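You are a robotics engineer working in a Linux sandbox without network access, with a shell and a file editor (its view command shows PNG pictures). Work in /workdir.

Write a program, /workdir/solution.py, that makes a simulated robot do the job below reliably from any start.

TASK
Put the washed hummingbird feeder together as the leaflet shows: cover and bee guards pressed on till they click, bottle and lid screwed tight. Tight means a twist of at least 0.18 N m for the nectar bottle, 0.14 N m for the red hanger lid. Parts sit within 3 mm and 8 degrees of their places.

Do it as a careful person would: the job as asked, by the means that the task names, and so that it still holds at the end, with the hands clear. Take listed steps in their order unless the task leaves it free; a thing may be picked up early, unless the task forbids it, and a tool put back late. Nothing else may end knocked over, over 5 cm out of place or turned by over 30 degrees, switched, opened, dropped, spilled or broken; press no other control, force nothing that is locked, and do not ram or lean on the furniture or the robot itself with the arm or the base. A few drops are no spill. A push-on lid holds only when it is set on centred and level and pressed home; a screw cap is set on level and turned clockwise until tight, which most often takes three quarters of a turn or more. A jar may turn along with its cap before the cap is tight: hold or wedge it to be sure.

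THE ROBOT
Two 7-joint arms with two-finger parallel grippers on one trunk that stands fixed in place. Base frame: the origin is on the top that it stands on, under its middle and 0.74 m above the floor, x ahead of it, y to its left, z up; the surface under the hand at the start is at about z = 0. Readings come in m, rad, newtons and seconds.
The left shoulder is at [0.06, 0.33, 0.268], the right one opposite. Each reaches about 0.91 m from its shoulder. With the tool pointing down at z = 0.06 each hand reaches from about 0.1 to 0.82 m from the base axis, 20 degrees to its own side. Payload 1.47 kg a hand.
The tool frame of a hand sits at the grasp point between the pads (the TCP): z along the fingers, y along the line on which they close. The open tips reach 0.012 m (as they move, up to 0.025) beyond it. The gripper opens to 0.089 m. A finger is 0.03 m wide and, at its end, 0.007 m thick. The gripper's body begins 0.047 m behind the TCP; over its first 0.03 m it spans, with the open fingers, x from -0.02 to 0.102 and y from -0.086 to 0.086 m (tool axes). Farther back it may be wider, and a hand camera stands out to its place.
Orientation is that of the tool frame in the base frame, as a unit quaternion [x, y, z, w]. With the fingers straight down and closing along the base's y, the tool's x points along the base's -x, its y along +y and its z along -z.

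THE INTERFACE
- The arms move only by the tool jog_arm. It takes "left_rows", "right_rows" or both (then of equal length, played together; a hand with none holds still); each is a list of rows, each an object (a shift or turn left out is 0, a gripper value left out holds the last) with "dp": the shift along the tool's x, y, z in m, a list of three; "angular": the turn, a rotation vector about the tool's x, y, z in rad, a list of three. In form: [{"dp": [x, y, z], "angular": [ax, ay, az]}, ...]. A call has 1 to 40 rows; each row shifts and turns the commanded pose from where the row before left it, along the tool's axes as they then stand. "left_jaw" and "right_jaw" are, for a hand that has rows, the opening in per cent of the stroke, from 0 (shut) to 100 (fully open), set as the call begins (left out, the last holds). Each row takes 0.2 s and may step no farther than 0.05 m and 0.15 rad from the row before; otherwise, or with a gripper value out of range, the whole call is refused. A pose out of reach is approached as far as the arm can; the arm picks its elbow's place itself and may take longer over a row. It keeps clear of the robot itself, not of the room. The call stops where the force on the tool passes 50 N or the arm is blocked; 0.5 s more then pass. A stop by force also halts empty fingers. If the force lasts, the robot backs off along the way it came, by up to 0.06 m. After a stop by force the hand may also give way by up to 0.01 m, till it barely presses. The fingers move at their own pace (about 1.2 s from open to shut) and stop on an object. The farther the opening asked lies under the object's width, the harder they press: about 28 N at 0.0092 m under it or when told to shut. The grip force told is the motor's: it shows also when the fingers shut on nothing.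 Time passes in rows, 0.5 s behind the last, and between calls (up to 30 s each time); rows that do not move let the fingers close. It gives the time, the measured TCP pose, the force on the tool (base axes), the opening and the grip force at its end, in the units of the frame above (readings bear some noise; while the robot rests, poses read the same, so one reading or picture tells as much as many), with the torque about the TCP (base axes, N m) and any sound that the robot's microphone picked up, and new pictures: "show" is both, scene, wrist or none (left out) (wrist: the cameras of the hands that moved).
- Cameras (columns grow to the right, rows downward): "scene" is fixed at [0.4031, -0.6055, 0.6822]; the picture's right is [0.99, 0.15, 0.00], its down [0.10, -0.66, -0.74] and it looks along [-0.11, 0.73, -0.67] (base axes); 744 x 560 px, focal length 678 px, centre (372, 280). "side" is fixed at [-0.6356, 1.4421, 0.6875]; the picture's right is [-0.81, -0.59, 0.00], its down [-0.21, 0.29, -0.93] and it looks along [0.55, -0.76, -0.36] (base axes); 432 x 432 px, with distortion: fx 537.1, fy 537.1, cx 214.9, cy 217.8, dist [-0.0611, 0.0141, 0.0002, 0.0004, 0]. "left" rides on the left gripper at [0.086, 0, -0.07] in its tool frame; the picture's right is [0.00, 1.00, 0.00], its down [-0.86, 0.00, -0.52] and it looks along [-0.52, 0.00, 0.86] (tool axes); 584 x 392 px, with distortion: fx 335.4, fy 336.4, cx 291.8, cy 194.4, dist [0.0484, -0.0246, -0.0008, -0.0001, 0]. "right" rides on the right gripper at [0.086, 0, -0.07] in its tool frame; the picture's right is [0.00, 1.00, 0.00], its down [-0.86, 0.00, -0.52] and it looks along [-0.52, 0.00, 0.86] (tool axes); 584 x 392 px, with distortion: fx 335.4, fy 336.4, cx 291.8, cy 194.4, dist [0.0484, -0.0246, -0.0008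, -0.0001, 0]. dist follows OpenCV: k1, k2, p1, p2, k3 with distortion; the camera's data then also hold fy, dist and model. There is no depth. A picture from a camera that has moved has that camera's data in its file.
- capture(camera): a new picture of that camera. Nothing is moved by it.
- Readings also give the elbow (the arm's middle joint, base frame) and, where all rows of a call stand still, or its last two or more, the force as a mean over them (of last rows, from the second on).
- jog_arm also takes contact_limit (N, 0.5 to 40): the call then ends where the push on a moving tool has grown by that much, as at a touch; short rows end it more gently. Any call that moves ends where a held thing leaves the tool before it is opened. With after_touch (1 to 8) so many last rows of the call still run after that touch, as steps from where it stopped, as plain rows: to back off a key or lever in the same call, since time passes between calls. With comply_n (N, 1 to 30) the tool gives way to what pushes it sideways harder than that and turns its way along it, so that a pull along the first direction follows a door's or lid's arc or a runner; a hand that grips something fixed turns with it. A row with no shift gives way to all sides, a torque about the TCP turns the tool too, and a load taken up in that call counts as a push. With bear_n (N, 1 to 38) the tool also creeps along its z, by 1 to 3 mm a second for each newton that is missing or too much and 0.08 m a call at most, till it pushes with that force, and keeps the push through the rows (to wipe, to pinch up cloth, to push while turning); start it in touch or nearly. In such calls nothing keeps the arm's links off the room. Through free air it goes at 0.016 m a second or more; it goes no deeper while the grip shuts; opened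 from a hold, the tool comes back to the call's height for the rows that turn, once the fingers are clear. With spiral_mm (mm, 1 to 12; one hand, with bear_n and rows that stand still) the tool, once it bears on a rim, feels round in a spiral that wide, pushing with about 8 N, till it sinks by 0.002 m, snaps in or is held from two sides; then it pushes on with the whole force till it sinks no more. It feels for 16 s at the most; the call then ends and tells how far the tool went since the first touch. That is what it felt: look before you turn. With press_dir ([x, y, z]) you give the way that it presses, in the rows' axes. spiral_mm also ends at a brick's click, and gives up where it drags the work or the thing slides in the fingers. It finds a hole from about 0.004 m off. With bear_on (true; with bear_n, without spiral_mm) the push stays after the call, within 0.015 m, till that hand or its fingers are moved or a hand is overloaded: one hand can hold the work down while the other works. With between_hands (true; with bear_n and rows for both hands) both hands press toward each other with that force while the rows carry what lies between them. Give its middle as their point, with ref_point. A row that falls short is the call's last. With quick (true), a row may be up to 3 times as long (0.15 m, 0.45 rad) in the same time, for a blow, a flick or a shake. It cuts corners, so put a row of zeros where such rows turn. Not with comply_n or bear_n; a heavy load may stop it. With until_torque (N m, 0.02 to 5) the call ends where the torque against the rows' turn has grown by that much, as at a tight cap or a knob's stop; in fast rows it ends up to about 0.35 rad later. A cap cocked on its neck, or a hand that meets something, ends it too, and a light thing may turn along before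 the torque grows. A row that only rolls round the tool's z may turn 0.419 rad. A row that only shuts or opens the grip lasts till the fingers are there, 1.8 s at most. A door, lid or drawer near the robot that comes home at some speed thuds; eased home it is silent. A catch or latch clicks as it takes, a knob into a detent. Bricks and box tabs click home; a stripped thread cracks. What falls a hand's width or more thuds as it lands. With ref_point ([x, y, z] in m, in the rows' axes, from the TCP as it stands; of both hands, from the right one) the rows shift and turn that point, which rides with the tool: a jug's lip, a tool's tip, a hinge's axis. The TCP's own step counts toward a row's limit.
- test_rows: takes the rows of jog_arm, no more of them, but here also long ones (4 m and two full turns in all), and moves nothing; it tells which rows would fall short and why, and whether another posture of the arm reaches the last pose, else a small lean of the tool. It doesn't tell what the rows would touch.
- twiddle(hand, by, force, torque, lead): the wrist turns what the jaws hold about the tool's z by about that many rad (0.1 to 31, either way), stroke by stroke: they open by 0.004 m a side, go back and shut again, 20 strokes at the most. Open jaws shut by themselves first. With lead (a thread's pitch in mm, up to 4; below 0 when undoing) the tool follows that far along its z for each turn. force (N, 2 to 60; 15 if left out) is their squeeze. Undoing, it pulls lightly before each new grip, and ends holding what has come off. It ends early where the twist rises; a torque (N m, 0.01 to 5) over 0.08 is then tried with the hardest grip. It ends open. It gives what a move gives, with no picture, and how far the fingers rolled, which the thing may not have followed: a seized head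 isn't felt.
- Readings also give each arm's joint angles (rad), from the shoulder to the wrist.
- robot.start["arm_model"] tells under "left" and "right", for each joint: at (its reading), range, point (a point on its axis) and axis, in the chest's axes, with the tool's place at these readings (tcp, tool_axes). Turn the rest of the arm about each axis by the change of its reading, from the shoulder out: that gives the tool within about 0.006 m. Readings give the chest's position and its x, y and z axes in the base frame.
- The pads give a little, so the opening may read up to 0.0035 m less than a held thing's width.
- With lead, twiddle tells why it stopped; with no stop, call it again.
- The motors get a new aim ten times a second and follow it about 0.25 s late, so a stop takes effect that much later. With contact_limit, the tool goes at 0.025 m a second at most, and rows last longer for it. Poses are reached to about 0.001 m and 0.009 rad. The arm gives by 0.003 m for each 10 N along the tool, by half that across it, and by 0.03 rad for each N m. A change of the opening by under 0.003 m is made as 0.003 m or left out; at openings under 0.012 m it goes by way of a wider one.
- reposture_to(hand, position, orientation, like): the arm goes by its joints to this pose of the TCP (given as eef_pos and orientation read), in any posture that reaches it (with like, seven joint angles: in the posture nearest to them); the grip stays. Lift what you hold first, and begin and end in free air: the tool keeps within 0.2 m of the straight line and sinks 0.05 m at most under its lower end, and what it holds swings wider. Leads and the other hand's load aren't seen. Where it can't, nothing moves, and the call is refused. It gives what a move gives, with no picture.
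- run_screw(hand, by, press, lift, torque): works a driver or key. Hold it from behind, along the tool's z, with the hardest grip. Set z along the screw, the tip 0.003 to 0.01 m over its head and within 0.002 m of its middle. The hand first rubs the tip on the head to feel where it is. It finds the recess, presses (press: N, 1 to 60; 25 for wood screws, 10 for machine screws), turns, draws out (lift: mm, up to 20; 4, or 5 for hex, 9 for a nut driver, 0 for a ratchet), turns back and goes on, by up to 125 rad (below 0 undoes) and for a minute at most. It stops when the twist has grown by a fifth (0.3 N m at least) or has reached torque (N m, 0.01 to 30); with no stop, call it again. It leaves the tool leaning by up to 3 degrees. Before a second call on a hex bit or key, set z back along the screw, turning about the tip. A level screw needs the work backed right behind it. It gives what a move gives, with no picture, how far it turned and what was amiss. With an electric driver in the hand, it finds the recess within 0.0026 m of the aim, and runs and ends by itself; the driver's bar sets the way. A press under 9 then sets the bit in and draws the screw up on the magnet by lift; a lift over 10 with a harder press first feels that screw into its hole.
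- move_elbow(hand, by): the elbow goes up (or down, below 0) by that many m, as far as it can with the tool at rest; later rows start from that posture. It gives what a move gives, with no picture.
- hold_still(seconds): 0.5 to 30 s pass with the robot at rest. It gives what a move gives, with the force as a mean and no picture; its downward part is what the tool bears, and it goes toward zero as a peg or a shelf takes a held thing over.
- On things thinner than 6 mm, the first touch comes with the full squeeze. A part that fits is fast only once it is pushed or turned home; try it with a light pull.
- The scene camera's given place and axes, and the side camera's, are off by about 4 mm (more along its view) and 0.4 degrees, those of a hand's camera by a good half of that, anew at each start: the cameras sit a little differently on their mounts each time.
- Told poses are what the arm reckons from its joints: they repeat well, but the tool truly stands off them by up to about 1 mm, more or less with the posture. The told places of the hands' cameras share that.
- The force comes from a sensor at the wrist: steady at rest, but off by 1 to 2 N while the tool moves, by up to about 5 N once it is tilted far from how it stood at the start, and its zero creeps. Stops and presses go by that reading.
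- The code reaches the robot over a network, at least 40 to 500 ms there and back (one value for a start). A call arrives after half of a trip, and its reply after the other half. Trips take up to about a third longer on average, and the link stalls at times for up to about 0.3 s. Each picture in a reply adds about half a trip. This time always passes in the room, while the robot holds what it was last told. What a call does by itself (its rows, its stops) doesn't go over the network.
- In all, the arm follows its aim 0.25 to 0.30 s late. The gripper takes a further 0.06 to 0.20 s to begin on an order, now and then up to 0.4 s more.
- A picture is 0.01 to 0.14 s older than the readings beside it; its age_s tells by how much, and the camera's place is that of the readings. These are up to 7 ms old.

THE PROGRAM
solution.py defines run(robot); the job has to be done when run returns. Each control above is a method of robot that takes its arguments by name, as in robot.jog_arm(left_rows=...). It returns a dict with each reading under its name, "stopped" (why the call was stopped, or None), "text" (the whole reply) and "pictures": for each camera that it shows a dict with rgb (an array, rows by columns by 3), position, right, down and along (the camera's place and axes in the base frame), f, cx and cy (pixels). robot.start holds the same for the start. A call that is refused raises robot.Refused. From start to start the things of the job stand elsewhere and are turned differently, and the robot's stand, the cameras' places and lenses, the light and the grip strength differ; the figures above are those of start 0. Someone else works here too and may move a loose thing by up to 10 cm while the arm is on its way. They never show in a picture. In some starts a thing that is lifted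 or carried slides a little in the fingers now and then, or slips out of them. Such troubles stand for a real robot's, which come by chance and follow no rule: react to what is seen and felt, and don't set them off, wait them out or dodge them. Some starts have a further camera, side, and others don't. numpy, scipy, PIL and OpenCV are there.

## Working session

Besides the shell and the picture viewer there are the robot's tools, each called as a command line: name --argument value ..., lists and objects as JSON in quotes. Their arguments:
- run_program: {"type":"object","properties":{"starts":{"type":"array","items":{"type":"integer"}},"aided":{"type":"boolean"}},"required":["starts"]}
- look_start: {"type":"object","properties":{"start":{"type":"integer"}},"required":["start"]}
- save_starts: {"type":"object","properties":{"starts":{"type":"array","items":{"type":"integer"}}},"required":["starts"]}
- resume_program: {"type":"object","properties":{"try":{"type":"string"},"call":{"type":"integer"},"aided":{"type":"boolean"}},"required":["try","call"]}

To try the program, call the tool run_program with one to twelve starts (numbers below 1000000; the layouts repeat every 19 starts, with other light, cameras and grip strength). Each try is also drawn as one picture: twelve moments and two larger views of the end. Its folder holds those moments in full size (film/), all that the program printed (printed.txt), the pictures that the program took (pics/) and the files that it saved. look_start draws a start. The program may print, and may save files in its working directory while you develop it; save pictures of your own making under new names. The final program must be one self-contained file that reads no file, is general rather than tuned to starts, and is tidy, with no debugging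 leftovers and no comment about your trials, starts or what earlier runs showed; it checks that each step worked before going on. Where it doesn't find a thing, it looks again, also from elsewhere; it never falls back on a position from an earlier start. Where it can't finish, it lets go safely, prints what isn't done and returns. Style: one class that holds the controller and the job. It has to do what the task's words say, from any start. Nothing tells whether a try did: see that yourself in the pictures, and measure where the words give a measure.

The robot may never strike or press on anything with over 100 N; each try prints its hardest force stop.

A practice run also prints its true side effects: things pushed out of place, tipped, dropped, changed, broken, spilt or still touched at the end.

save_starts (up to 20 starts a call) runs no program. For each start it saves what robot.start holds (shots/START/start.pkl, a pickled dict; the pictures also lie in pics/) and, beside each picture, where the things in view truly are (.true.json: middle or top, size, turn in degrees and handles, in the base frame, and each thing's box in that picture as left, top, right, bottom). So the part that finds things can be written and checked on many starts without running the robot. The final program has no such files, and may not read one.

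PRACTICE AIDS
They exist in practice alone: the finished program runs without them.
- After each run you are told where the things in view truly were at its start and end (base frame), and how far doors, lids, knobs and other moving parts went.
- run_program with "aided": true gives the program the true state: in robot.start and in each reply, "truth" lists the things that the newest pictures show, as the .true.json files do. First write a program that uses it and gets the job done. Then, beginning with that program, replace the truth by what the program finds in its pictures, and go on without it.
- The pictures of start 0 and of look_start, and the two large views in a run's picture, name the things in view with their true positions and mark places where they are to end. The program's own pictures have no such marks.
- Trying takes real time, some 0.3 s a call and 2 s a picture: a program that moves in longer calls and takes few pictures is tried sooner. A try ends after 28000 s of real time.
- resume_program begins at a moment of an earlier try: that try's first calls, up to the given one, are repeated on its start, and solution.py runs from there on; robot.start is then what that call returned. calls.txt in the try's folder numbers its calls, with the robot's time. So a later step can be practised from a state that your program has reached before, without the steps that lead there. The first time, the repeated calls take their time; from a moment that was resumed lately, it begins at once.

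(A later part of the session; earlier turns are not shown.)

run_program --starts '[18,201,202,203,204,205,206,207,208,209,210,211]' --aided true

```text
start 18: the program ran to its end; ended at 1164 s after 529 calls; force stops 0; side effects: none; picture: runs/026_start18/film.png
truly, at the start (base frame, m): nectar basin middle [0.287, 0.285, 0.015], turned -115.0 degrees; green perch ring middle [0.509, 0.361, 0.006], turned -124.0 degrees; white feeder flower middle [0.337, -0.013, 0.006], turned 19.0 degrees; white feeder flower middle [0.252, 0.042, 0.006], turned 19.0 degrees; white feeder flower middle [0.541, 0.088, 0.006], turned 141.0 degrees; white feeder flower middle [0.512, -0.073, 0.006], turned -86.0 degrees; black seal ring middle [0.336, -0.137, 0.003], turned 178.0 degrees; red basin cover middle [0.235, -0.162, 0.016], turned -1.0 degrees; yellow bee guard middle [0.455, 0.206, 0.007], turned 49.0 degrees; yellow bee guard middle [0.367, -0.322, 0.007], turned -80.0 degrees; yellow bee guard middle [0.465, -0.082, 0.007], turned 9.0 degrees; yellow bee guard middle [0.084, -0.245, 0.007], turned -125.0 degrees; nectar bottle middle [0.45, -0.206, 0.028], turned 10.0 degrees; red hanger lid middle [0.468, -0.346, 0.018], turned -109.0 degrees; leaflet middle [0.719, 0.0, 0.133], turned -90.0 degrees
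truly, at the end (base frame, m): nectar basin middle [0.352, 0.204, 0.015], turned -130.0 degrees; green perch ring middle [0.352, 0.204, 0.01], turned -147.0 degrees; white feeder flower middle [0.313, 0.216, 0.04], turned -90.0 degrees; white feeder flower middle [0.391, 0.191, 0.04], turned 54.0 degrees; white feeder flower middle [0.364, 0.242, 0.04], turned 72.0 degrees; white feeder flower middle [0.34, 0.165, 0.04], turned -180.0 degrees; black seal ring middle [0.353, 0.204, 0.037], turned -156.0 degrees; red basin cover middle [0.352, 0.204, 0.038], turned -62.0 degrees; yellow bee guard middle [0.391, 0.191, 0.053], turned 119.0 degrees; yellow bee guard middle [0.313, 0.216, 0.053], turned -9.0 degrees; yellow bee guard middle [0.364, 0.243, 0.053], turned -96.0 degrees; yellow bee guard middle [0.34, 0.165, 0.053], turned -131.0 degrees; nectar bottle middle [0.352, 0.204, 0.096], turned -13.0 degrees; red hanger lid middle [0.352, 0.204, 0.16], turned -125.0 degrees; leaflet middle [0.719, 0.0, 0.133], turned -90.0 degrees
Setback in placing flower 2 of 4: the flower has moved
Setback in placing flower 2 of 4: the flower is no longer where it was
Setback in placing guard 3 of 4: the fingers did not get hold of the guard
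Setback in placing guard 4 of 4: it found no way there; nothing moved
Setback in placing lid 1 of 1: the lid has slid in the fingers
The feeder is put together.

start 201: the program ran to its end; ended at 1092 s after 502 calls; force stops 0; side effects: none; picture: runs/026_start201/film.png
truly, at the start (base frame, m): nectar basin middle [0.237, 0.156, 0.015], turned 47.0 degrees; green perch ring middle [0.334, 0.407, 0.006], turned -2.0 degrees; white feeder flower middle [0.508, 0.419, 0.006], turned -103.0 degrees; white feeder flower middle [0.415, 0.106, 0.006], turned -26.0 degrees; white feeder flower middle [0.459, 0.309, 0.006], turned -72.0 degrees; white feeder flower middle [0.521, 0.336, 0.006], turned 124.0 degrees; black seal ring middle [0.382, -0.167, 0.003], turned 34.0 degrees; red basin cover middle [0.272, -0.055, 0.016], turned -172.0 degrees; yellow bee guard middle [0.521, 0.139, 0.007], turned -148.0 degrees; yellow bee guard middle [0.477, 0.155, 0.007], turned -24.0 degrees; yellow bee guard middle [0.484, -0.012, 0.007], turned -136.0 degrees; yellow bee guard middle [0.147, -0.052, 0.007], turned 163.0 degrees; nectar bottle middle [0.227, -0.204, 0.028], turned -126.0 degrees; red hanger lid middle [0.496, -0.107, 0.018], turned -142.0 degrees; leaflet middle [0.669, 0.204, 0.133], turned -93.0 degrees
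truly, at the end (base frame, m): nectar basin middle [0.25, 0.192, 0.015], turned 43.0 degrees; green perch ring middle [0.25, 0.191, 0.01], turned -5.0 degrees; white feeder flower middle [0.219, 0.165, 0.04], turned -139.0 degrees; white feeder flower middle [0.277, 0.161, 0.04], turned 23.0 degrees; white feeder flower middle [0.281, 0.219, 0.04], turned 5.0 degrees; white feeder flower middle [0.224, 0.223, 0.04], turned 131.0 degrees; black seal ring middle [0.25, 0.192, 0.037], turned 46.0 degrees; red basin cover middle [0.25, 0.192, 0.038], turned 176.0 degrees; yellow bee guard middle [0.223, 0.223, 0.053], turned -77.0 degrees; yellow bee guard middle [0.281, 0.219, 0.053], turned -109.0 degrees; yellow bee guard middle [0.219, 0.165, 0.053], turned 149.0 degrees; yellow bee guard middle [0.277, 0.161, 0.053], turned -120.0 degrees; nectar bottle middle [0.25, 0.192, 0.096], turned -93.0 degrees; red hanger lid middle [0.25, 0.192, 0.16], turned -144.0 degrees; leaflet middle [0.669, 0.204, 0.133], turned -93.0 degrees
Setback in placing cover 1 of 1: the cover has slid in the fingers
Setback in placing flower 4 of 4: the flower is no longer where it was
Setback in placing seal 1 of 1: the seal slipped out of the right hand
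The feeder is put together.

start 202: the program ran to its end; ended at 1263 s after 547 calls; force stops 0; side effects: none; picture: runs/026_start202/film.png
truly, at the start (base frame, m): nectar basin middle [0.387, 0.323, 0.015], turned -172.0 degrees; green perch ring middle [0.14, 0.492, 0.006], turned 78.0 degrees; white feeder flower middle [0.439, 0.517, 0.006], turned 22.0 degrees; white feeder flower middle [0.394, 0.574, 0.006], turned 121.0 degrees; white feeder flower middle [0.461, 0.462, 0.006], turned -167.0 degrees; white feeder flower middle [0.338, 0.208, 0.006], turned -151.0 degrees; black seal ring middle [0.082, -0.046, 0.003], turned 142.0 degrees; red basin cover middle [0.272, 0.074, 0.016], turned -106.0 degrees; yellow bee guard middle [0.291, 0.305, 0.007], turned 122.0 degrees; yellow bee guard middle [0.204, 0.235, 0.007], turned 59.0 degrees; yellow bee guard middle [0.487, 0.287, 0.007], turned -120.0 degrees; yellow bee guard middle [0.45, 0.05, 0.007], turned 177.0 degrees; nectar bottle middle [0.463, -0.066, 0.028], turned -135.0 degrees; red hanger lid middle [0.218, -0.173, 0.018], turned -148.0 degrees; leaflet middle [0.653, 0.289, 0.133], turned -97.0 degrees
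truly, at the end (base frame, m): nectar basin middle [0.434, 0.359, 0.015], turned -178.0 degrees; green perch ring middle [0.433, 0.361, 0.01], turned 74.0 degrees; white feeder flower middle [0.397, 0.34, 0.04], turned 100.0 degrees; white feeder flower middle [0.453, 0.324, 0.04], turned -165.0 degrees; white feeder flower middle [0.47, 0.379, 0.04], turned 136.0 degrees; white feeder flower middle [0.414, 0.395, 0.04], turned 119.0 degrees; black seal ring middle [0.434, 0.36, 0.037], turned 178.0 degrees; red basin cover middle [0.434, 0.359, 0.038], turned -106.0 degrees; yellow bee guard middle [0.414, 0.395, 0.053], turned 34.0 degrees; yellow bee guard middle [0.398, 0.34, 0.053], turned 95.0 degrees; yellow bee guard middle [0.47, 0.379, 0.053], turned -49.0 degrees; yellow bee guard middle [0.454, 0.323, 0.053], turned 86.0 degrees; nectar bottle middle [0.434, 0.359, 0.096], turned -53.0 degrees; red hanger lid middle [0.434, 0.359, 0.16], turned -147.0 degrees; blue cartridge middle [0.4, -0.945, 0.032], turned -90.0 degrees; red cartridge middle [0.4, -0.875, 0.032], turned -90.0 degrees
Setback in placing seal 1 of 1: the seal slipped out of the left hand
Setback in placing seal 1 of 1: the seal does not show where it was
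The feeder is put together.

start 203: the program ran to its end; ended at 1042 s after 533 calls; force stops 0; side effects: none; picture: runs/026_start203/film.png
truly, at the start (base frame, m): nectar basin middle [0.477, 0.044, 0.015], turned -93.0 degrees; green perch ring middle [0.221, -0.13, 0.006], turned -144.0 degrees; white feeder flower middle [0.104, 0.157, 0.006], turned -171.0 degrees; white feeder flower middle [0.229, 0.138, 0.006], turned -63.0 degrees; white feeder flower middle [0.404, -0.07, 0.006], turned 38.0 degrees; white feeder flower middle [0.21, 0.214, 0.006], turned -180.0 degrees; black seal ring middle [0.751, -0.011, 0.003], turned -76.0 degrees; red basin cover middle [0.637, 0.002, 0.016], turned 11.0 degrees; yellow bee guard middle [0.835, 0.117, 0.007], turned 45.0 degrees; yellow bee guard middle [0.515, -0.157, 0.007], turned -18.0 degrees; yellow bee guard middle [0.836, 0.016, 0.007], turned -130.0 degrees; yellow bee guard middle [0.693, 0.141, 0.007], turned -61.0 degrees; nectar bottle middle [0.559, -0.218, 0.028], turned -5.0 degrees; red hanger lid middle [0.699, -0.19, 0.018], turned -34.0 degrees; leaflet middle [0.519, 0.335, 0.133], turned -4.0 degrees
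truly, at the end (base frame, m): nectar basin middle [0.509, 0.053, 0.015], turned -88.0 degrees; green perch ring middle [0.51, 0.053, 0.01], turned -141.0 degrees; white feeder flower middle [0.504, 0.012, 0.04], turned 117.0 degrees; white feeder flower middle [0.514, 0.093, 0.04], turned -132.0 degrees; white feeder flower middle [0.55, 0.049, 0.04], turned 101.0 degrees; white feeder flower middle [0.469, 0.058, 0.04], turned 172.0 degrees; black seal ring middle [0.509, 0.054, 0.037], turned 53.0 degrees; red basin cover middle [0.509, 0.053, 0.038], turned 38.0 degrees; yellow bee guard middle [0.505, 0.012, 0.053], turned 127.0 degrees; yellow bee guard middle [0.55, 0.048, 0.053], turned 57.0 degrees; yellow bee guard middle [0.469, 0.058, 0.053], turned -130.0 degrees; yellow bee guard middle [0.514, 0.094, 0.053], turned -133.0 degrees; nectar bottle middle [0.509, 0.053, 0.096], turned -45.0 degrees; red hanger lid middle [0.509, 0.053, 0.16], turned -46.0 degrees; leaflet middle [0.519, 0.335, 0.133], turned -4.0 degrees
Setback in placing flower 1 of 4: the flower has slid in the fingers
Setback in placing flower 4 of 4: the flower does not go into its place
Setback in placing guard 1 of 4: the guard has slid in the fingers
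Setback in placing seal 1 of 1: the seal slipped out of the left hand
Setback in placing seal 1 of 1: the seal slipped out of the left hand
The feeder is put together.

start 204: the program ran to its end; ended at 961 s after 436 calls; force stops 0; side effects: none; picture: runs/026_start204/film.png
truly, at the start (base frame, m): nectar basin middle [0.368, 0.025, 0.015], turned 95.0 degrees; green perch ring middle [0.162, -0.103, 0.006], turned 87.0 degrees; white feeder flower middle [0.073, 0.212, 0.006], turned -167.0 degrees; white feeder flower middle [0.151, 0.042, 0.006], turned -170.0 degrees; white feeder flower middle [0.274, 0.161, 0.006], turned 135.0 degrees; white feeder flower middle [0.408, 0.205, 0.006], turned 166.0 degrees; black seal ring middle [0.764, -0.18, 0.003], turned 123.0 degrees; red basin cover middle [0.598, -0.063, 0.016], turned -53.0 degrees; yellow bee guard middle [0.228, 0.143, 0.007], turned 5.0 degrees; yellow bee guard middle [0.654, 0.105, 0.007], turned 3.0 degrees; yellow bee guard middle [0.239, 0.033, 0.007], turned -99.0 degrees; yellow bee guard middle [0.525, 0.191, 0.007], turned -33.0 degrees; nectar bottle middle [0.532, 0.088, 0.028], turned 166.0 degrees; red hanger lid middle [0.643, 0.179, 0.018], turned 2.0 degrees; leaflet middle [0.424, 0.363, 0.133], turned 1.0 degrees
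truly, at the end (base frame, m): nectar basin middle [0.396, 0.007, 0.015], turned 91.0 degrees; green perch ring middle [0.395, 0.008, 0.01], turned 88.0 degrees; white feeder flower middle [0.366, -0.02, 0.04], turned -102.0 degrees; white feeder flower middle [0.369, 0.038, 0.04], turned -156.0 degrees; white feeder flower middle [0.424, -0.023, 0.04], turned -156.0 degrees; white feeder flower middle [0.427, 0.035, 0.04], turned 78.0 degrees; black seal ring middle [0.397, 0.008, 0.037], turned 102.0 degrees; red basin cover middle [0.396, 0.007, 0.038], turned -93.0 degrees; yellow bee guard middle [0.427, 0.035, 0.053], turned -87.0 degrees; yellow bee guard middle [0.366, -0.02, 0.053], turned -87.0 degrees; yellow bee guard middle [0.424, -0.023, 0.053], turned 167.0 degrees; yellow bee guard middle [0.369, 0.038, 0.053], turned -82.0 degrees; nectar bottle middle [0.396, 0.007, 0.096], turned -89.0 degrees; red hanger lid middle [0.396, 0.007, 0.16], turned 0.0 degrees; leaflet middle [0.424, 0.363, 0.133], turned 1.0 degrees
Setback in placing flower 3 of 4: the flower is no longer where it was
The feeder is put together.

start 205: the program ran to its end; ended at 949 s after 444 calls; force stops 0; side effects: none; picture: runs/026_start205/film.png
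truly, at the start (base frame, m): nectar basin middle [0.55, -0.01, 0.015], turned 180.0 degrees; green perch ring middle [0.82, 0.063, 0.006], turned 75.0 degrees; white feeder flower middle [0.667, -0.019, 0.006], turned 127.0 degrees; white feeder flower middle [0.665, 0.041, 0.006], turned 48.0 degrees; white feeder flower middle [0.82, -0.164, 0.006], turned -107.0 degrees; white feeder flower middle [0.438, 0.02, 0.006], turned 51.0 degrees; black seal ring middle [0.136, -0.071, 0.003], turned -11.0 degrees; red basin cover middle [0.355, 0.228, 0.016], turned -142.0 degrees; yellow bee guard middle [0.657, 0.105, 0.007], turned 35.0 degrees; yellow bee guard middle [0.454, 0.068, 0.007], turned 128.0 degrees; yellow bee guard middle [0.356, 0.035, 0.007], turned -127.0 degrees; yellow bee guard middle [0.446, -0.047, 0.007], turned -80.0 degrees; nectar bottle middle [0.473, -0.154, 0.028], turned 28.0 degrees; red hanger lid middle [0.279, 0.068, 0.018], turned -170.0 degrees; leaflet middle [0.654, -0.366, 0.133], turned 175.0 degrees
truly, at the end (base frame, m): nectar basin middle [0.596, 0.0, 0.015], turned 180.0 degrees; green perch ring middle [0.595, 0.0, 0.01], turned 108.0 degrees; white feeder flower middle [0.632, -0.02, 0.04], turned 116.0 degrees; white feeder flower middle [0.56, 0.019, 0.04], turned -28.0 degrees; white feeder flower middle [0.577, -0.036, 0.04], turned -46.0 degrees; white feeder flower middle [0.616, 0.035, 0.04], turned 132.0 degrees; black seal ring middle [0.595, -0.001, 0.037], turned 24.0 degrees; red basin cover middle [0.596, 0.0, 0.038], turned -164.0 degrees; yellow bee guard middle [0.56, 0.019, 0.053], turned -58.0 degrees; yellow bee guard middle [0.615, 0.036, 0.053], turned -154.0 degrees; yellow bee guard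 middle [0.576, -0.036, 0.053], turned -53.0 degrees; yellow bee guard middle [0.632, -0.02, 0.053], turned -121.0 degrees; nectar bottle middle [0.596, 0.0, 0.096], turned -66.0 degrees; red hanger lid middle [0.596, 0.0, 0.16], turned -171.0 degrees; leaflet middle [0.654, -0.366, 0.133], turned 175.0 degrees
The feeder is put together.

start 206: the program ran to its end; ended at 732 s after 408 calls; force stops 0; side effects: none; picture: runs/026_start206/film.png
truly, at the start (base frame, m): nectar basin middle [0.293, 0.364, 0.015], turned -86.0 degrees; green perch ring middle [0.265, 0.573, 0.006], turned 173.0 degrees; white feeder flower middle [0.397, 0.512, 0.006], turned 171.0 degrees; white feeder flower middle [0.431, 0.456, 0.006], turned -96.0 degrees; white feeder flower middle [0.403, 0.213, 0.006], turned -16.0 degrees; white feeder flower middle [0.516, 0.251, 0.006], turned 70.0 degrees; black seal ring middle [0.151, 0.025, 0.003], turned -13.0 degrees; red basin cover middle [0.195, 0.151, 0.016], turned 49.0 degrees; yellow bee guard middle [0.471, 0.273, 0.007], turned -175.0 degrees; yellow bee guard middle [0.439, -0.009, 0.007], turned -179.0 degrees; yellow bee guard middle [0.415, 0.141, 0.007], turned 65.0 degrees; yellow bee guard middle [0.33, 0.041, 0.007], turned 158.0 degrees; nectar bottle middle [0.413, -0.09, 0.028], turned 18.0 degrees; red hanger lid middle [0.479, 0.103, 0.018], turned -110.0 degrees; leaflet middle [0.683, 0.304, 0.133], turned -90.0 degrees
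truly, at the end (base frame, m): nectar basin middle [0.389, 0.339, 0.015], turned -87.0 degrees; green perch ring middle [0.389, 0.339, 0.01], turned 172.0 degrees; white feeder flower middle [0.414, 0.306, 0.04], turned -125.0 degrees; white feeder flower middle [0.364, 0.371, 0.04], turned -16.0 degrees; white feeder flower middle [0.422, 0.364, 0.04], turned -71.0 degrees; white feeder flower middle [0.357, 0.314, 0.04], turned 145.0 degrees; black seal ring middle [0.151, 0.025, 0.003], turned -13.0 degrees; red basin cover middle [0.389, 0.339, 0.038], turned 82.0 degrees; yellow bee guard middle [0.422, 0.363, 0.053], turned -87.0 degrees; yellow bee guard middle [0.357, 0.314, 0.053], turned 149.0 degrees; yellow bee guard middle [0.365, 0.371, 0.053], turned 154.0 degrees; yellow bee guard middle [0.358, 0.202, 0.007], turned 62.0 degrees; nectar bottle middle [0.413, -0.09, 0.028], turned 18.0 degrees; red hanger lid middle [0.479, 0.103, 0.018], turned -110.0 degrees; leaflet middle [0.683, 0.304, 0.133], turned -90.0 degrees
Setback in placing guard 3 of 4: the guard slipped out of the left hand
Setback in placing guard 4 of 4: the guard slipped out of the left hand
Setback in placing guard 4 of 4: it found no way there; nothing moved
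Setback in placing guard 4 of 4: it found no way there; nothing moved
Setback in placing guard 4 of 4: it found no way there; nothing moved
Setback in placing guard 4 of 4: it found no way there; nothing moved
Not done: placing guard 4 of 4, placing seal 1 of 1, placing bottle 1 of 1, screwing the bottle tight, placing lid 1 of 1, screwing the lid tight

start 207: the program ran to its end; ended at 862 s after 410 calls; force stops 0; side effects: none; picture: runs/026_start207/film.png
truly, at the start (base frame, m): nectar basin middle [0.227, 0.031, 0.015], turned -168.0 degrees; green perch ring middle [0.262, 0.259, 0.006], turned -6.0 degrees; white feeder flower middle [0.548, 0.277, 0.006], turned 155.0 degrees; white feeder flower middle [0.393, 0.343, 0.006], turned -56.0 degrees; white feeder flower middle [0.455, 0.249, 0.006], turned 97.0 degrees; white feeder flower middle [0.364, 0.129, 0.006], turned 0.0 degrees; black seal ring middle [0.393, -0.397, 0.003], turned -85.0 degrees; red basin cover middle [0.194, -0.176, 0.016], turned -110.0 degrees; yellow bee guard middle [0.441, 0.062, 0.007], turned -115.0 degrees; yellow bee guard middle [0.342, 0.008, 0.007], turned -111.0 degrees; yellow bee guard middle [0.544, 0.179, 0.007], turned 90.0 degrees; yellow bee guard middle [0.562, -0.112, 0.007], turned 149.0 degrees; nectar bottle middle [0.493, -0.26, 0.028], turned -29.0 degrees; red hanger lid middle [0.278, -0.336, 0.018], turned -21.0 degrees; leaflet middle [0.709, 0.094, 0.133], turned -85.0 degrees
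truly, at the end (base frame, m): nectar basin middle [0.253, 0.016, 0.015], turned 180.0 degrees; green perch ring middle [0.252, 0.015, 0.01], turned -19.0 degrees; white feeder flower middle [0.27, -0.021, 0.04], turned 44.0 degrees; white feeder flower middle [0.216, -0.001, 0.04], turned -155.0 degrees; white feeder flower middle [0.236, 0.053, 0.04], turned 7.0 degrees; white feeder flower middle [0.29, 0.033, 0.04], turned 25.0 degrees; black seal ring middle [0.252, 0.016, 0.037], turned -69.0 degrees; red basin cover middle [0.253, 0.016, 0.038], turned -110.0 degrees; yellow bee guard middle [0.235, 0.054, 0.053], turned 156.0 degrees; yellow bee guard middle [0.29, 0.034, 0.053], turned -68.0 degrees; yellow bee guard middle [0.215, -0.001, 0.053], turned -7.0 degrees; yellow bee guard middle [0.27, -0.021, 0.053], turned -131.0 degrees; nectar bottle middle [0.253, 0.016, 0.096], turned -38.0 degrees; red hanger lid middle [0.253, 0.016, 0.16], turned -36.0 degrees
Setback in placing cover 1 of 1: the cover has moved
Setback in placing cover 1 of 1: the cover is no longer where it was
The feeder is put together.

start 208: the program ran to its end; ended at 1432 s after 685 calls; force stops 0; side effects: none; picture: runs/026_start208/film.png
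truly, at the start (base frame, m): nectar basin middle [0.287, 0.285, 0.015], turned -115.0 degrees; green perch ring middle [0.509, 0.361, 0.006], turned -124.0 degrees; white feeder flower middle [0.337, -0.013, 0.006], turned 19.0 degrees; white feeder flower middle [0.252, 0.042, 0.006], turned 19.0 degrees; white feeder flower middle [0.541, 0.088, 0.006], turned 141.0 degrees; white feeder flower middle [0.512, -0.073, 0.006], turned -86.0 degrees; black seal ring middle [0.336, -0.137, 0.003], turned 178.0 degrees; red basin cover middle [0.235, -0.162, 0.016], turned -1.0 degrees; yellow bee guard middle [0.455, 0.206, 0.007], turned 49.0 degrees; yellow bee guard middle [0.367, -0.322, 0.007], turned -80.0 degrees; yellow bee guard middle [0.465, -0.082, 0.007], turned 9.0 degrees; yellow bee guard middle [0.084, -0.245, 0.007], turned -125.0 degrees; nectar bottle middle [0.45, -0.206, 0.028], turned 10.0 degrees; red hanger lid middle [0.468, -0.346, 0.018], turned -109.0 degrees; leaflet middle [0.719, 0.0, 0.133], turned -90.0 degrees
truly, at the end (base frame, m): nectar basin middle [0.348, 0.228, 0.015], turned -117.0 degrees; green perch ring middle [0.348, 0.228, 0.01], turned -130.0 degrees; white feeder flower middle [0.346, 0.269, 0.04], turned 94.0 degrees; white feeder flower middle [0.389, 0.23, 0.04], turned 76.0 degrees; white feeder flower middle [0.308, 0.225, 0.04], turned -141.0 degrees; white feeder flower middle [0.35, 0.187, 0.04], turned -14.0 degrees; black seal ring middle [0.347, 0.228, 0.037], turned -176.0 degrees; red basin cover middle [0.348, 0.228, 0.038], turned -42.0 degrees; yellow bee guard middle [0.389, 0.23, 0.053], turned -30.0 degrees; yellow bee guard middle [0.346, 0.269, 0.053], turned -57.0 degrees; yellow bee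 guard middle [0.307, 0.226, 0.053], turned -129.0 degrees; yellow bee guard middle [0.351, 0.187, 0.053], turned 44.0 degrees; nectar bottle middle [0.348, 0.228, 0.096], turned -38.0 degrees; red hanger lid middle [0.348, 0.228, 0.16], turned -107.0 degrees
Setback in placing flower 3 of 4: the flower has slid in the fingers
Setback in placing guard 2 of 4: the guard slipped out of the left hand
Setback in placing guard 2 of 4: it found no way there; nothing moved
Setback in placing guard 2 of 4: the guard is out of reach
Setback in placing guard 3 of 4: it found no way there; nothing moved
Setback in placing guard 3 of 4: the guard slipped out of the left hand
Setback in placing bottle 1 of 1: the bottle does not go into its place
The feeder is put together.

start 209: the program ran to its end; ended at 899 s after 387 calls; force stops 0; side effects: none; picture: runs/026_start209/film.png
truly, at the start (base frame, m): nectar basin middle [0.337, 0.223, 0.015], turned -179.0 degrees; green perch ring middle [0.305, 0.481, 0.006], turned 153.0 degrees; white feeder flower middle [0.612, 0.371, 0.006], turned -92.0 degrees; white feeder flower middle [0.546, 0.143, 0.006], turned 68.0 degrees; white feeder flower middle [0.411, 0.095, 0.006], turned -109.0 degrees; white feeder flower middle [0.485, 0.15, 0.006], turned -168.0 degrees; black seal ring middle [0.291, -0.121, 0.003], turned -90.0 degrees; red basin cover middle [0.173, -0.177, 0.016], turned 18.0 degrees; yellow bee guard middle [0.571, -0.023, 0.007], turned 49.0 degrees; yellow bee guard middle [0.476, 0.076, 0.007], turned 107.0 degrees; yellow bee guard middle [0.168, 0.212, 0.007], turned 10.0 degrees; yellow bee guard middle [0.286, 0.094, 0.007], turned -125.0 degrees; nectar bottle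 middle [0.358, 0.013, 0.028], turned 18.0 degrees; red hanger lid middle [0.498, 0.009, 0.018], turned -105.0 degrees; leaflet middle [0.712, 0.108, 0.133], turned -86.0 degrees
truly, at the end (base frame, m): nectar basin middle [0.352, 0.249, 0.015], turned 171.0 degrees; green perch ring middle [0.351, 0.249, 0.01], turned 147.0 degrees; white feeder flower middle [0.312, 0.241, 0.04], turned -170.0 degrees; white feeder flower middle [0.345, 0.289, 0.04], turned 101.0 degrees; white feeder flower middle [0.36, 0.208, 0.04], turned -151.0 degrees; white feeder flower middle [0.392, 0.256, 0.04], turned -95.0 degrees; black seal ring middle [0.352, 0.249, 0.037], turned -66.0 degrees; red basin cover middle [0.352, 0.249, 0.038], turned -34.0 degrees; yellow bee guard middle [0.312, 0.241, 0.053], turned 118.0 degrees; yellow bee guard middle [0.344, 0.289, 0.053], turned 15.0 degrees; yellow bee guard middle [0.392, 0.257, 0.053], turned -53.0 degrees; yellow bee guard middle [0.36, 0.209, 0.053], turned 171.0 degrees; nectar bottle middle [0.352, 0.249, 0.096], turned -54.0 degrees; red hanger lid middle [0.352, 0.249, 0.16], turned -114.0 degrees; leaflet middle [0.712, 0.108, 0.133], turned -86.0 degrees
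The feeder is put together.

start 210: the program ran to its end; ended at 978 s after 445 calls; force stops 0; side effects: none; picture: runs/026_start210/film.png
truly, at the start (base frame, m): nectar basin middle [0.381, 0.204, 0.015], turned 1.0 degrees; green perch ring middle [0.282, 0.503, 0.006], turned 170.0 degrees; white feeder flower middle [0.428, 0.444, 0.006], turned 82.0 degrees; white feeder flower middle [0.475, 0.329, 0.006], turned 101.0 degrees; white feeder flower middle [0.414, 0.046, 0.006], turned 71.0 degrees; white feeder flower middle [0.531, 0.203, 0.006], turned 155.0 degrees; black seal ring middle [0.231, -0.106, 0.003], turned -75.0 degrees; red basin cover middle [0.204, 0.094, 0.016], turned 56.0 degrees; yellow bee guard middle [0.538, 0.366, 0.007], turned 64.0 degrees; yellow bee guard middle [0.472, 0.283, 0.007], turned 166.0 degrees; yellow bee guard middle [0.528, 0.01, 0.007], turned 20.0 degrees; yellow bee guard middle [0.291, 0.245, 0.007], turned -169.0 degrees; nectar bottle middle [0.415, -0.181, 0.028], turned -68.0 degrees; red hanger lid middle [0.257, -0.219, 0.018], turned -115.0 degrees; leaflet middle [0.693, 0.252, 0.133], turned -95.0 degrees
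truly, at the end (base frame, m): nectar basin middle [0.433, 0.185, 0.015], turned -3.0 degrees; green perch ring middle [0.432, 0.185, 0.01], turned 169.0 degrees; white feeder flower middle [0.455, 0.151, 0.04], turned 159.0 degrees; white feeder flower middle [0.398, 0.163, 0.04], turned 32.0 degrees; white feeder flower middle [0.411, 0.219, 0.04], turned -22.0 degrees; white feeder flower middle [0.467, 0.207, 0.04], turned 141.0 degrees; black seal ring middle [0.432, 0.185, 0.037], turned -116.0 degrees; red basin cover middle [0.433, 0.185, 0.038], turned 78.0 degrees; yellow bee guard middle [0.455, 0.151, 0.053], turned -25.0 degrees; yellow bee guard middle [0.467, 0.208, 0.053], turned -115.0 degrees; yellow bee guard middle [0.398, 0.163, 0.053], turned -65.0 degrees; yellow bee guard middle [0.41, 0.22, 0.053], turned 108.0 degrees; nectar bottle middle [0.433, 0.185, 0.096], turned -90.0 degrees; red hanger lid middle [0.433, 0.185, 0.16], turned -118.0 degrees; leaflet middle [0.693, 0.252, 0.133], turned -95.0 degrees
Setback in placing basin 1 of 1: the basin slipped out of the left hand
Setback in placing guard 4 of 4: the guard has slid in the fingers
The feeder is put together.

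start 211: the program ran to its end; ended at 998 s after 436 calls; force stops 0; side effects: none; picture: runs/026_start211/film.png
truly, at the start (base frame, m): nectar basin middle [0.421, 0.306, 0.015], turned -14.0 degrees; green perch ring middle [0.195, 0.51, 0.006], turned 58.0 degrees; white feeder flower middle [0.371, 0.546, 0.006], turned 93.0 degrees; white feeder flower middle [0.426, 0.499, 0.006], turned 132.0 degrees; white feeder flower middle [0.449, 0.437, 0.006], turned -66.0 degrees; white feeder flower middle [0.209, 0.126, 0.006], turned -45.0 degrees; black seal ring middle [0.278, 0.026, 0.003], turned 8.0 degrees; red basin cover middle [0.394, 0.009, 0.016], turned 88.0 degrees; yellow bee guard middle [0.242, 0.204, 0.007], turned -93.0 degrees; yellow bee guard middle [0.422, 0.183, 0.007], turned -85.0 degrees; yellow bee guard middle [0.286, 0.151, 0.007], turned 90.0 degrees; yellow bee guard middle [0.506, 0.158, 0.007], turned -10.0 degrees; nectar bottle middle [0.294, -0.184, 0.028], turned 101.0 degrees; red hanger lid middle [0.184, -0.131, 0.018], turned -136.0 degrees; leaflet middle [0.698, 0.3, 0.133], turned -90.0 degrees
truly, at the end (base frame, m): nectar basin middle [0.455, 0.301, 0.015], turned -19.0 degrees; green perch ring middle [0.455, 0.302, 0.01], turned 52.0 degrees; white feeder flower middle [0.414, 0.296, 0.04], turned 7.0 degrees; white feeder flower middle [0.451, 0.342, 0.04], turned -156.0 degrees; white feeder flower middle [0.496, 0.306, 0.04], turned -30.0 degrees; white feeder flower middle [0.46, 0.261, 0.04], turned 24.0 degrees; black seal ring middle [0.455, 0.301, 0.037], turned 36.0 degrees; red basin cover middle [0.455, 0.301, 0.038], turned 52.0 degrees; yellow bee guard middle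 [0.46, 0.261, 0.053], turned -98.0 degrees; yellow bee guard middle [0.496, 0.306, 0.053], turned 2.0 degrees; yellow bee guard middle [0.414, 0.297, 0.053], turned -6.0 degrees; yellow bee guard middle [0.45, 0.342, 0.053], turned 72.0 degrees; nectar bottle middle [0.455, 0.301, 0.096], turned 52.0 degrees; red hanger lid middle [0.455, 0.301, 0.16], turned -145.0 degrees; leaflet middle [0.698, 0.3, 0.133], turned -90.0 degrees
The feeder is put together.
```

```bash
cd /workdir && cp -r src src_026 && ls && wc -l src/* && ls runs | tail -15
```

```text
base.py
build.sh
cal3.pkl
cal8.pkl
calib1.py
cam.py
crop.py
dev.py
devlib.py
e1.py
e2.py
e3.py
e4.py
ed.py
ev.sh
feeder.py
fing.py
geo.py
holds.py
kin.py
kin.sh
lay.py
lg.sh
meas.py
meas2.py
mont.py
off.py
p1.py
p2.py
pics
runs
shots
solution.py
src
src_021
src_022
src_026
start0
t1.py
t10.py
t11.py
t12.py
t13.py
t14.py
t14b.py
t15.py
t16.py
t17.py
t2.py
t3.py
t4.py
t5.py
t6.py
t7.py
t8.py
t9.py
t_det.py
t_kin.py
t_leaf.py
t_plan.py
t_sig.py
truth.py
x1.py
x2.py
x3.py
x4.py
x5.py
x6.py
x7.py
xb.py
xr.py
xt.py
  270 src/00_head.py
  100 src/10_arm.py
   86 src/15_room.py
  189 src/20_move.py
  230 src/30_see.py
  281 src/40_find.py
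  246 src/50_hold.py
  339 src/60_steps.py
    2 src/90_run.py
 1743 total
025_start13
025_start16
025_start18
026_start18
026_start201
026_start202
026_start203
026_start204
026_start205
026_start206
026_start207
026_start208
026_start209
026_start210
026_start211
```

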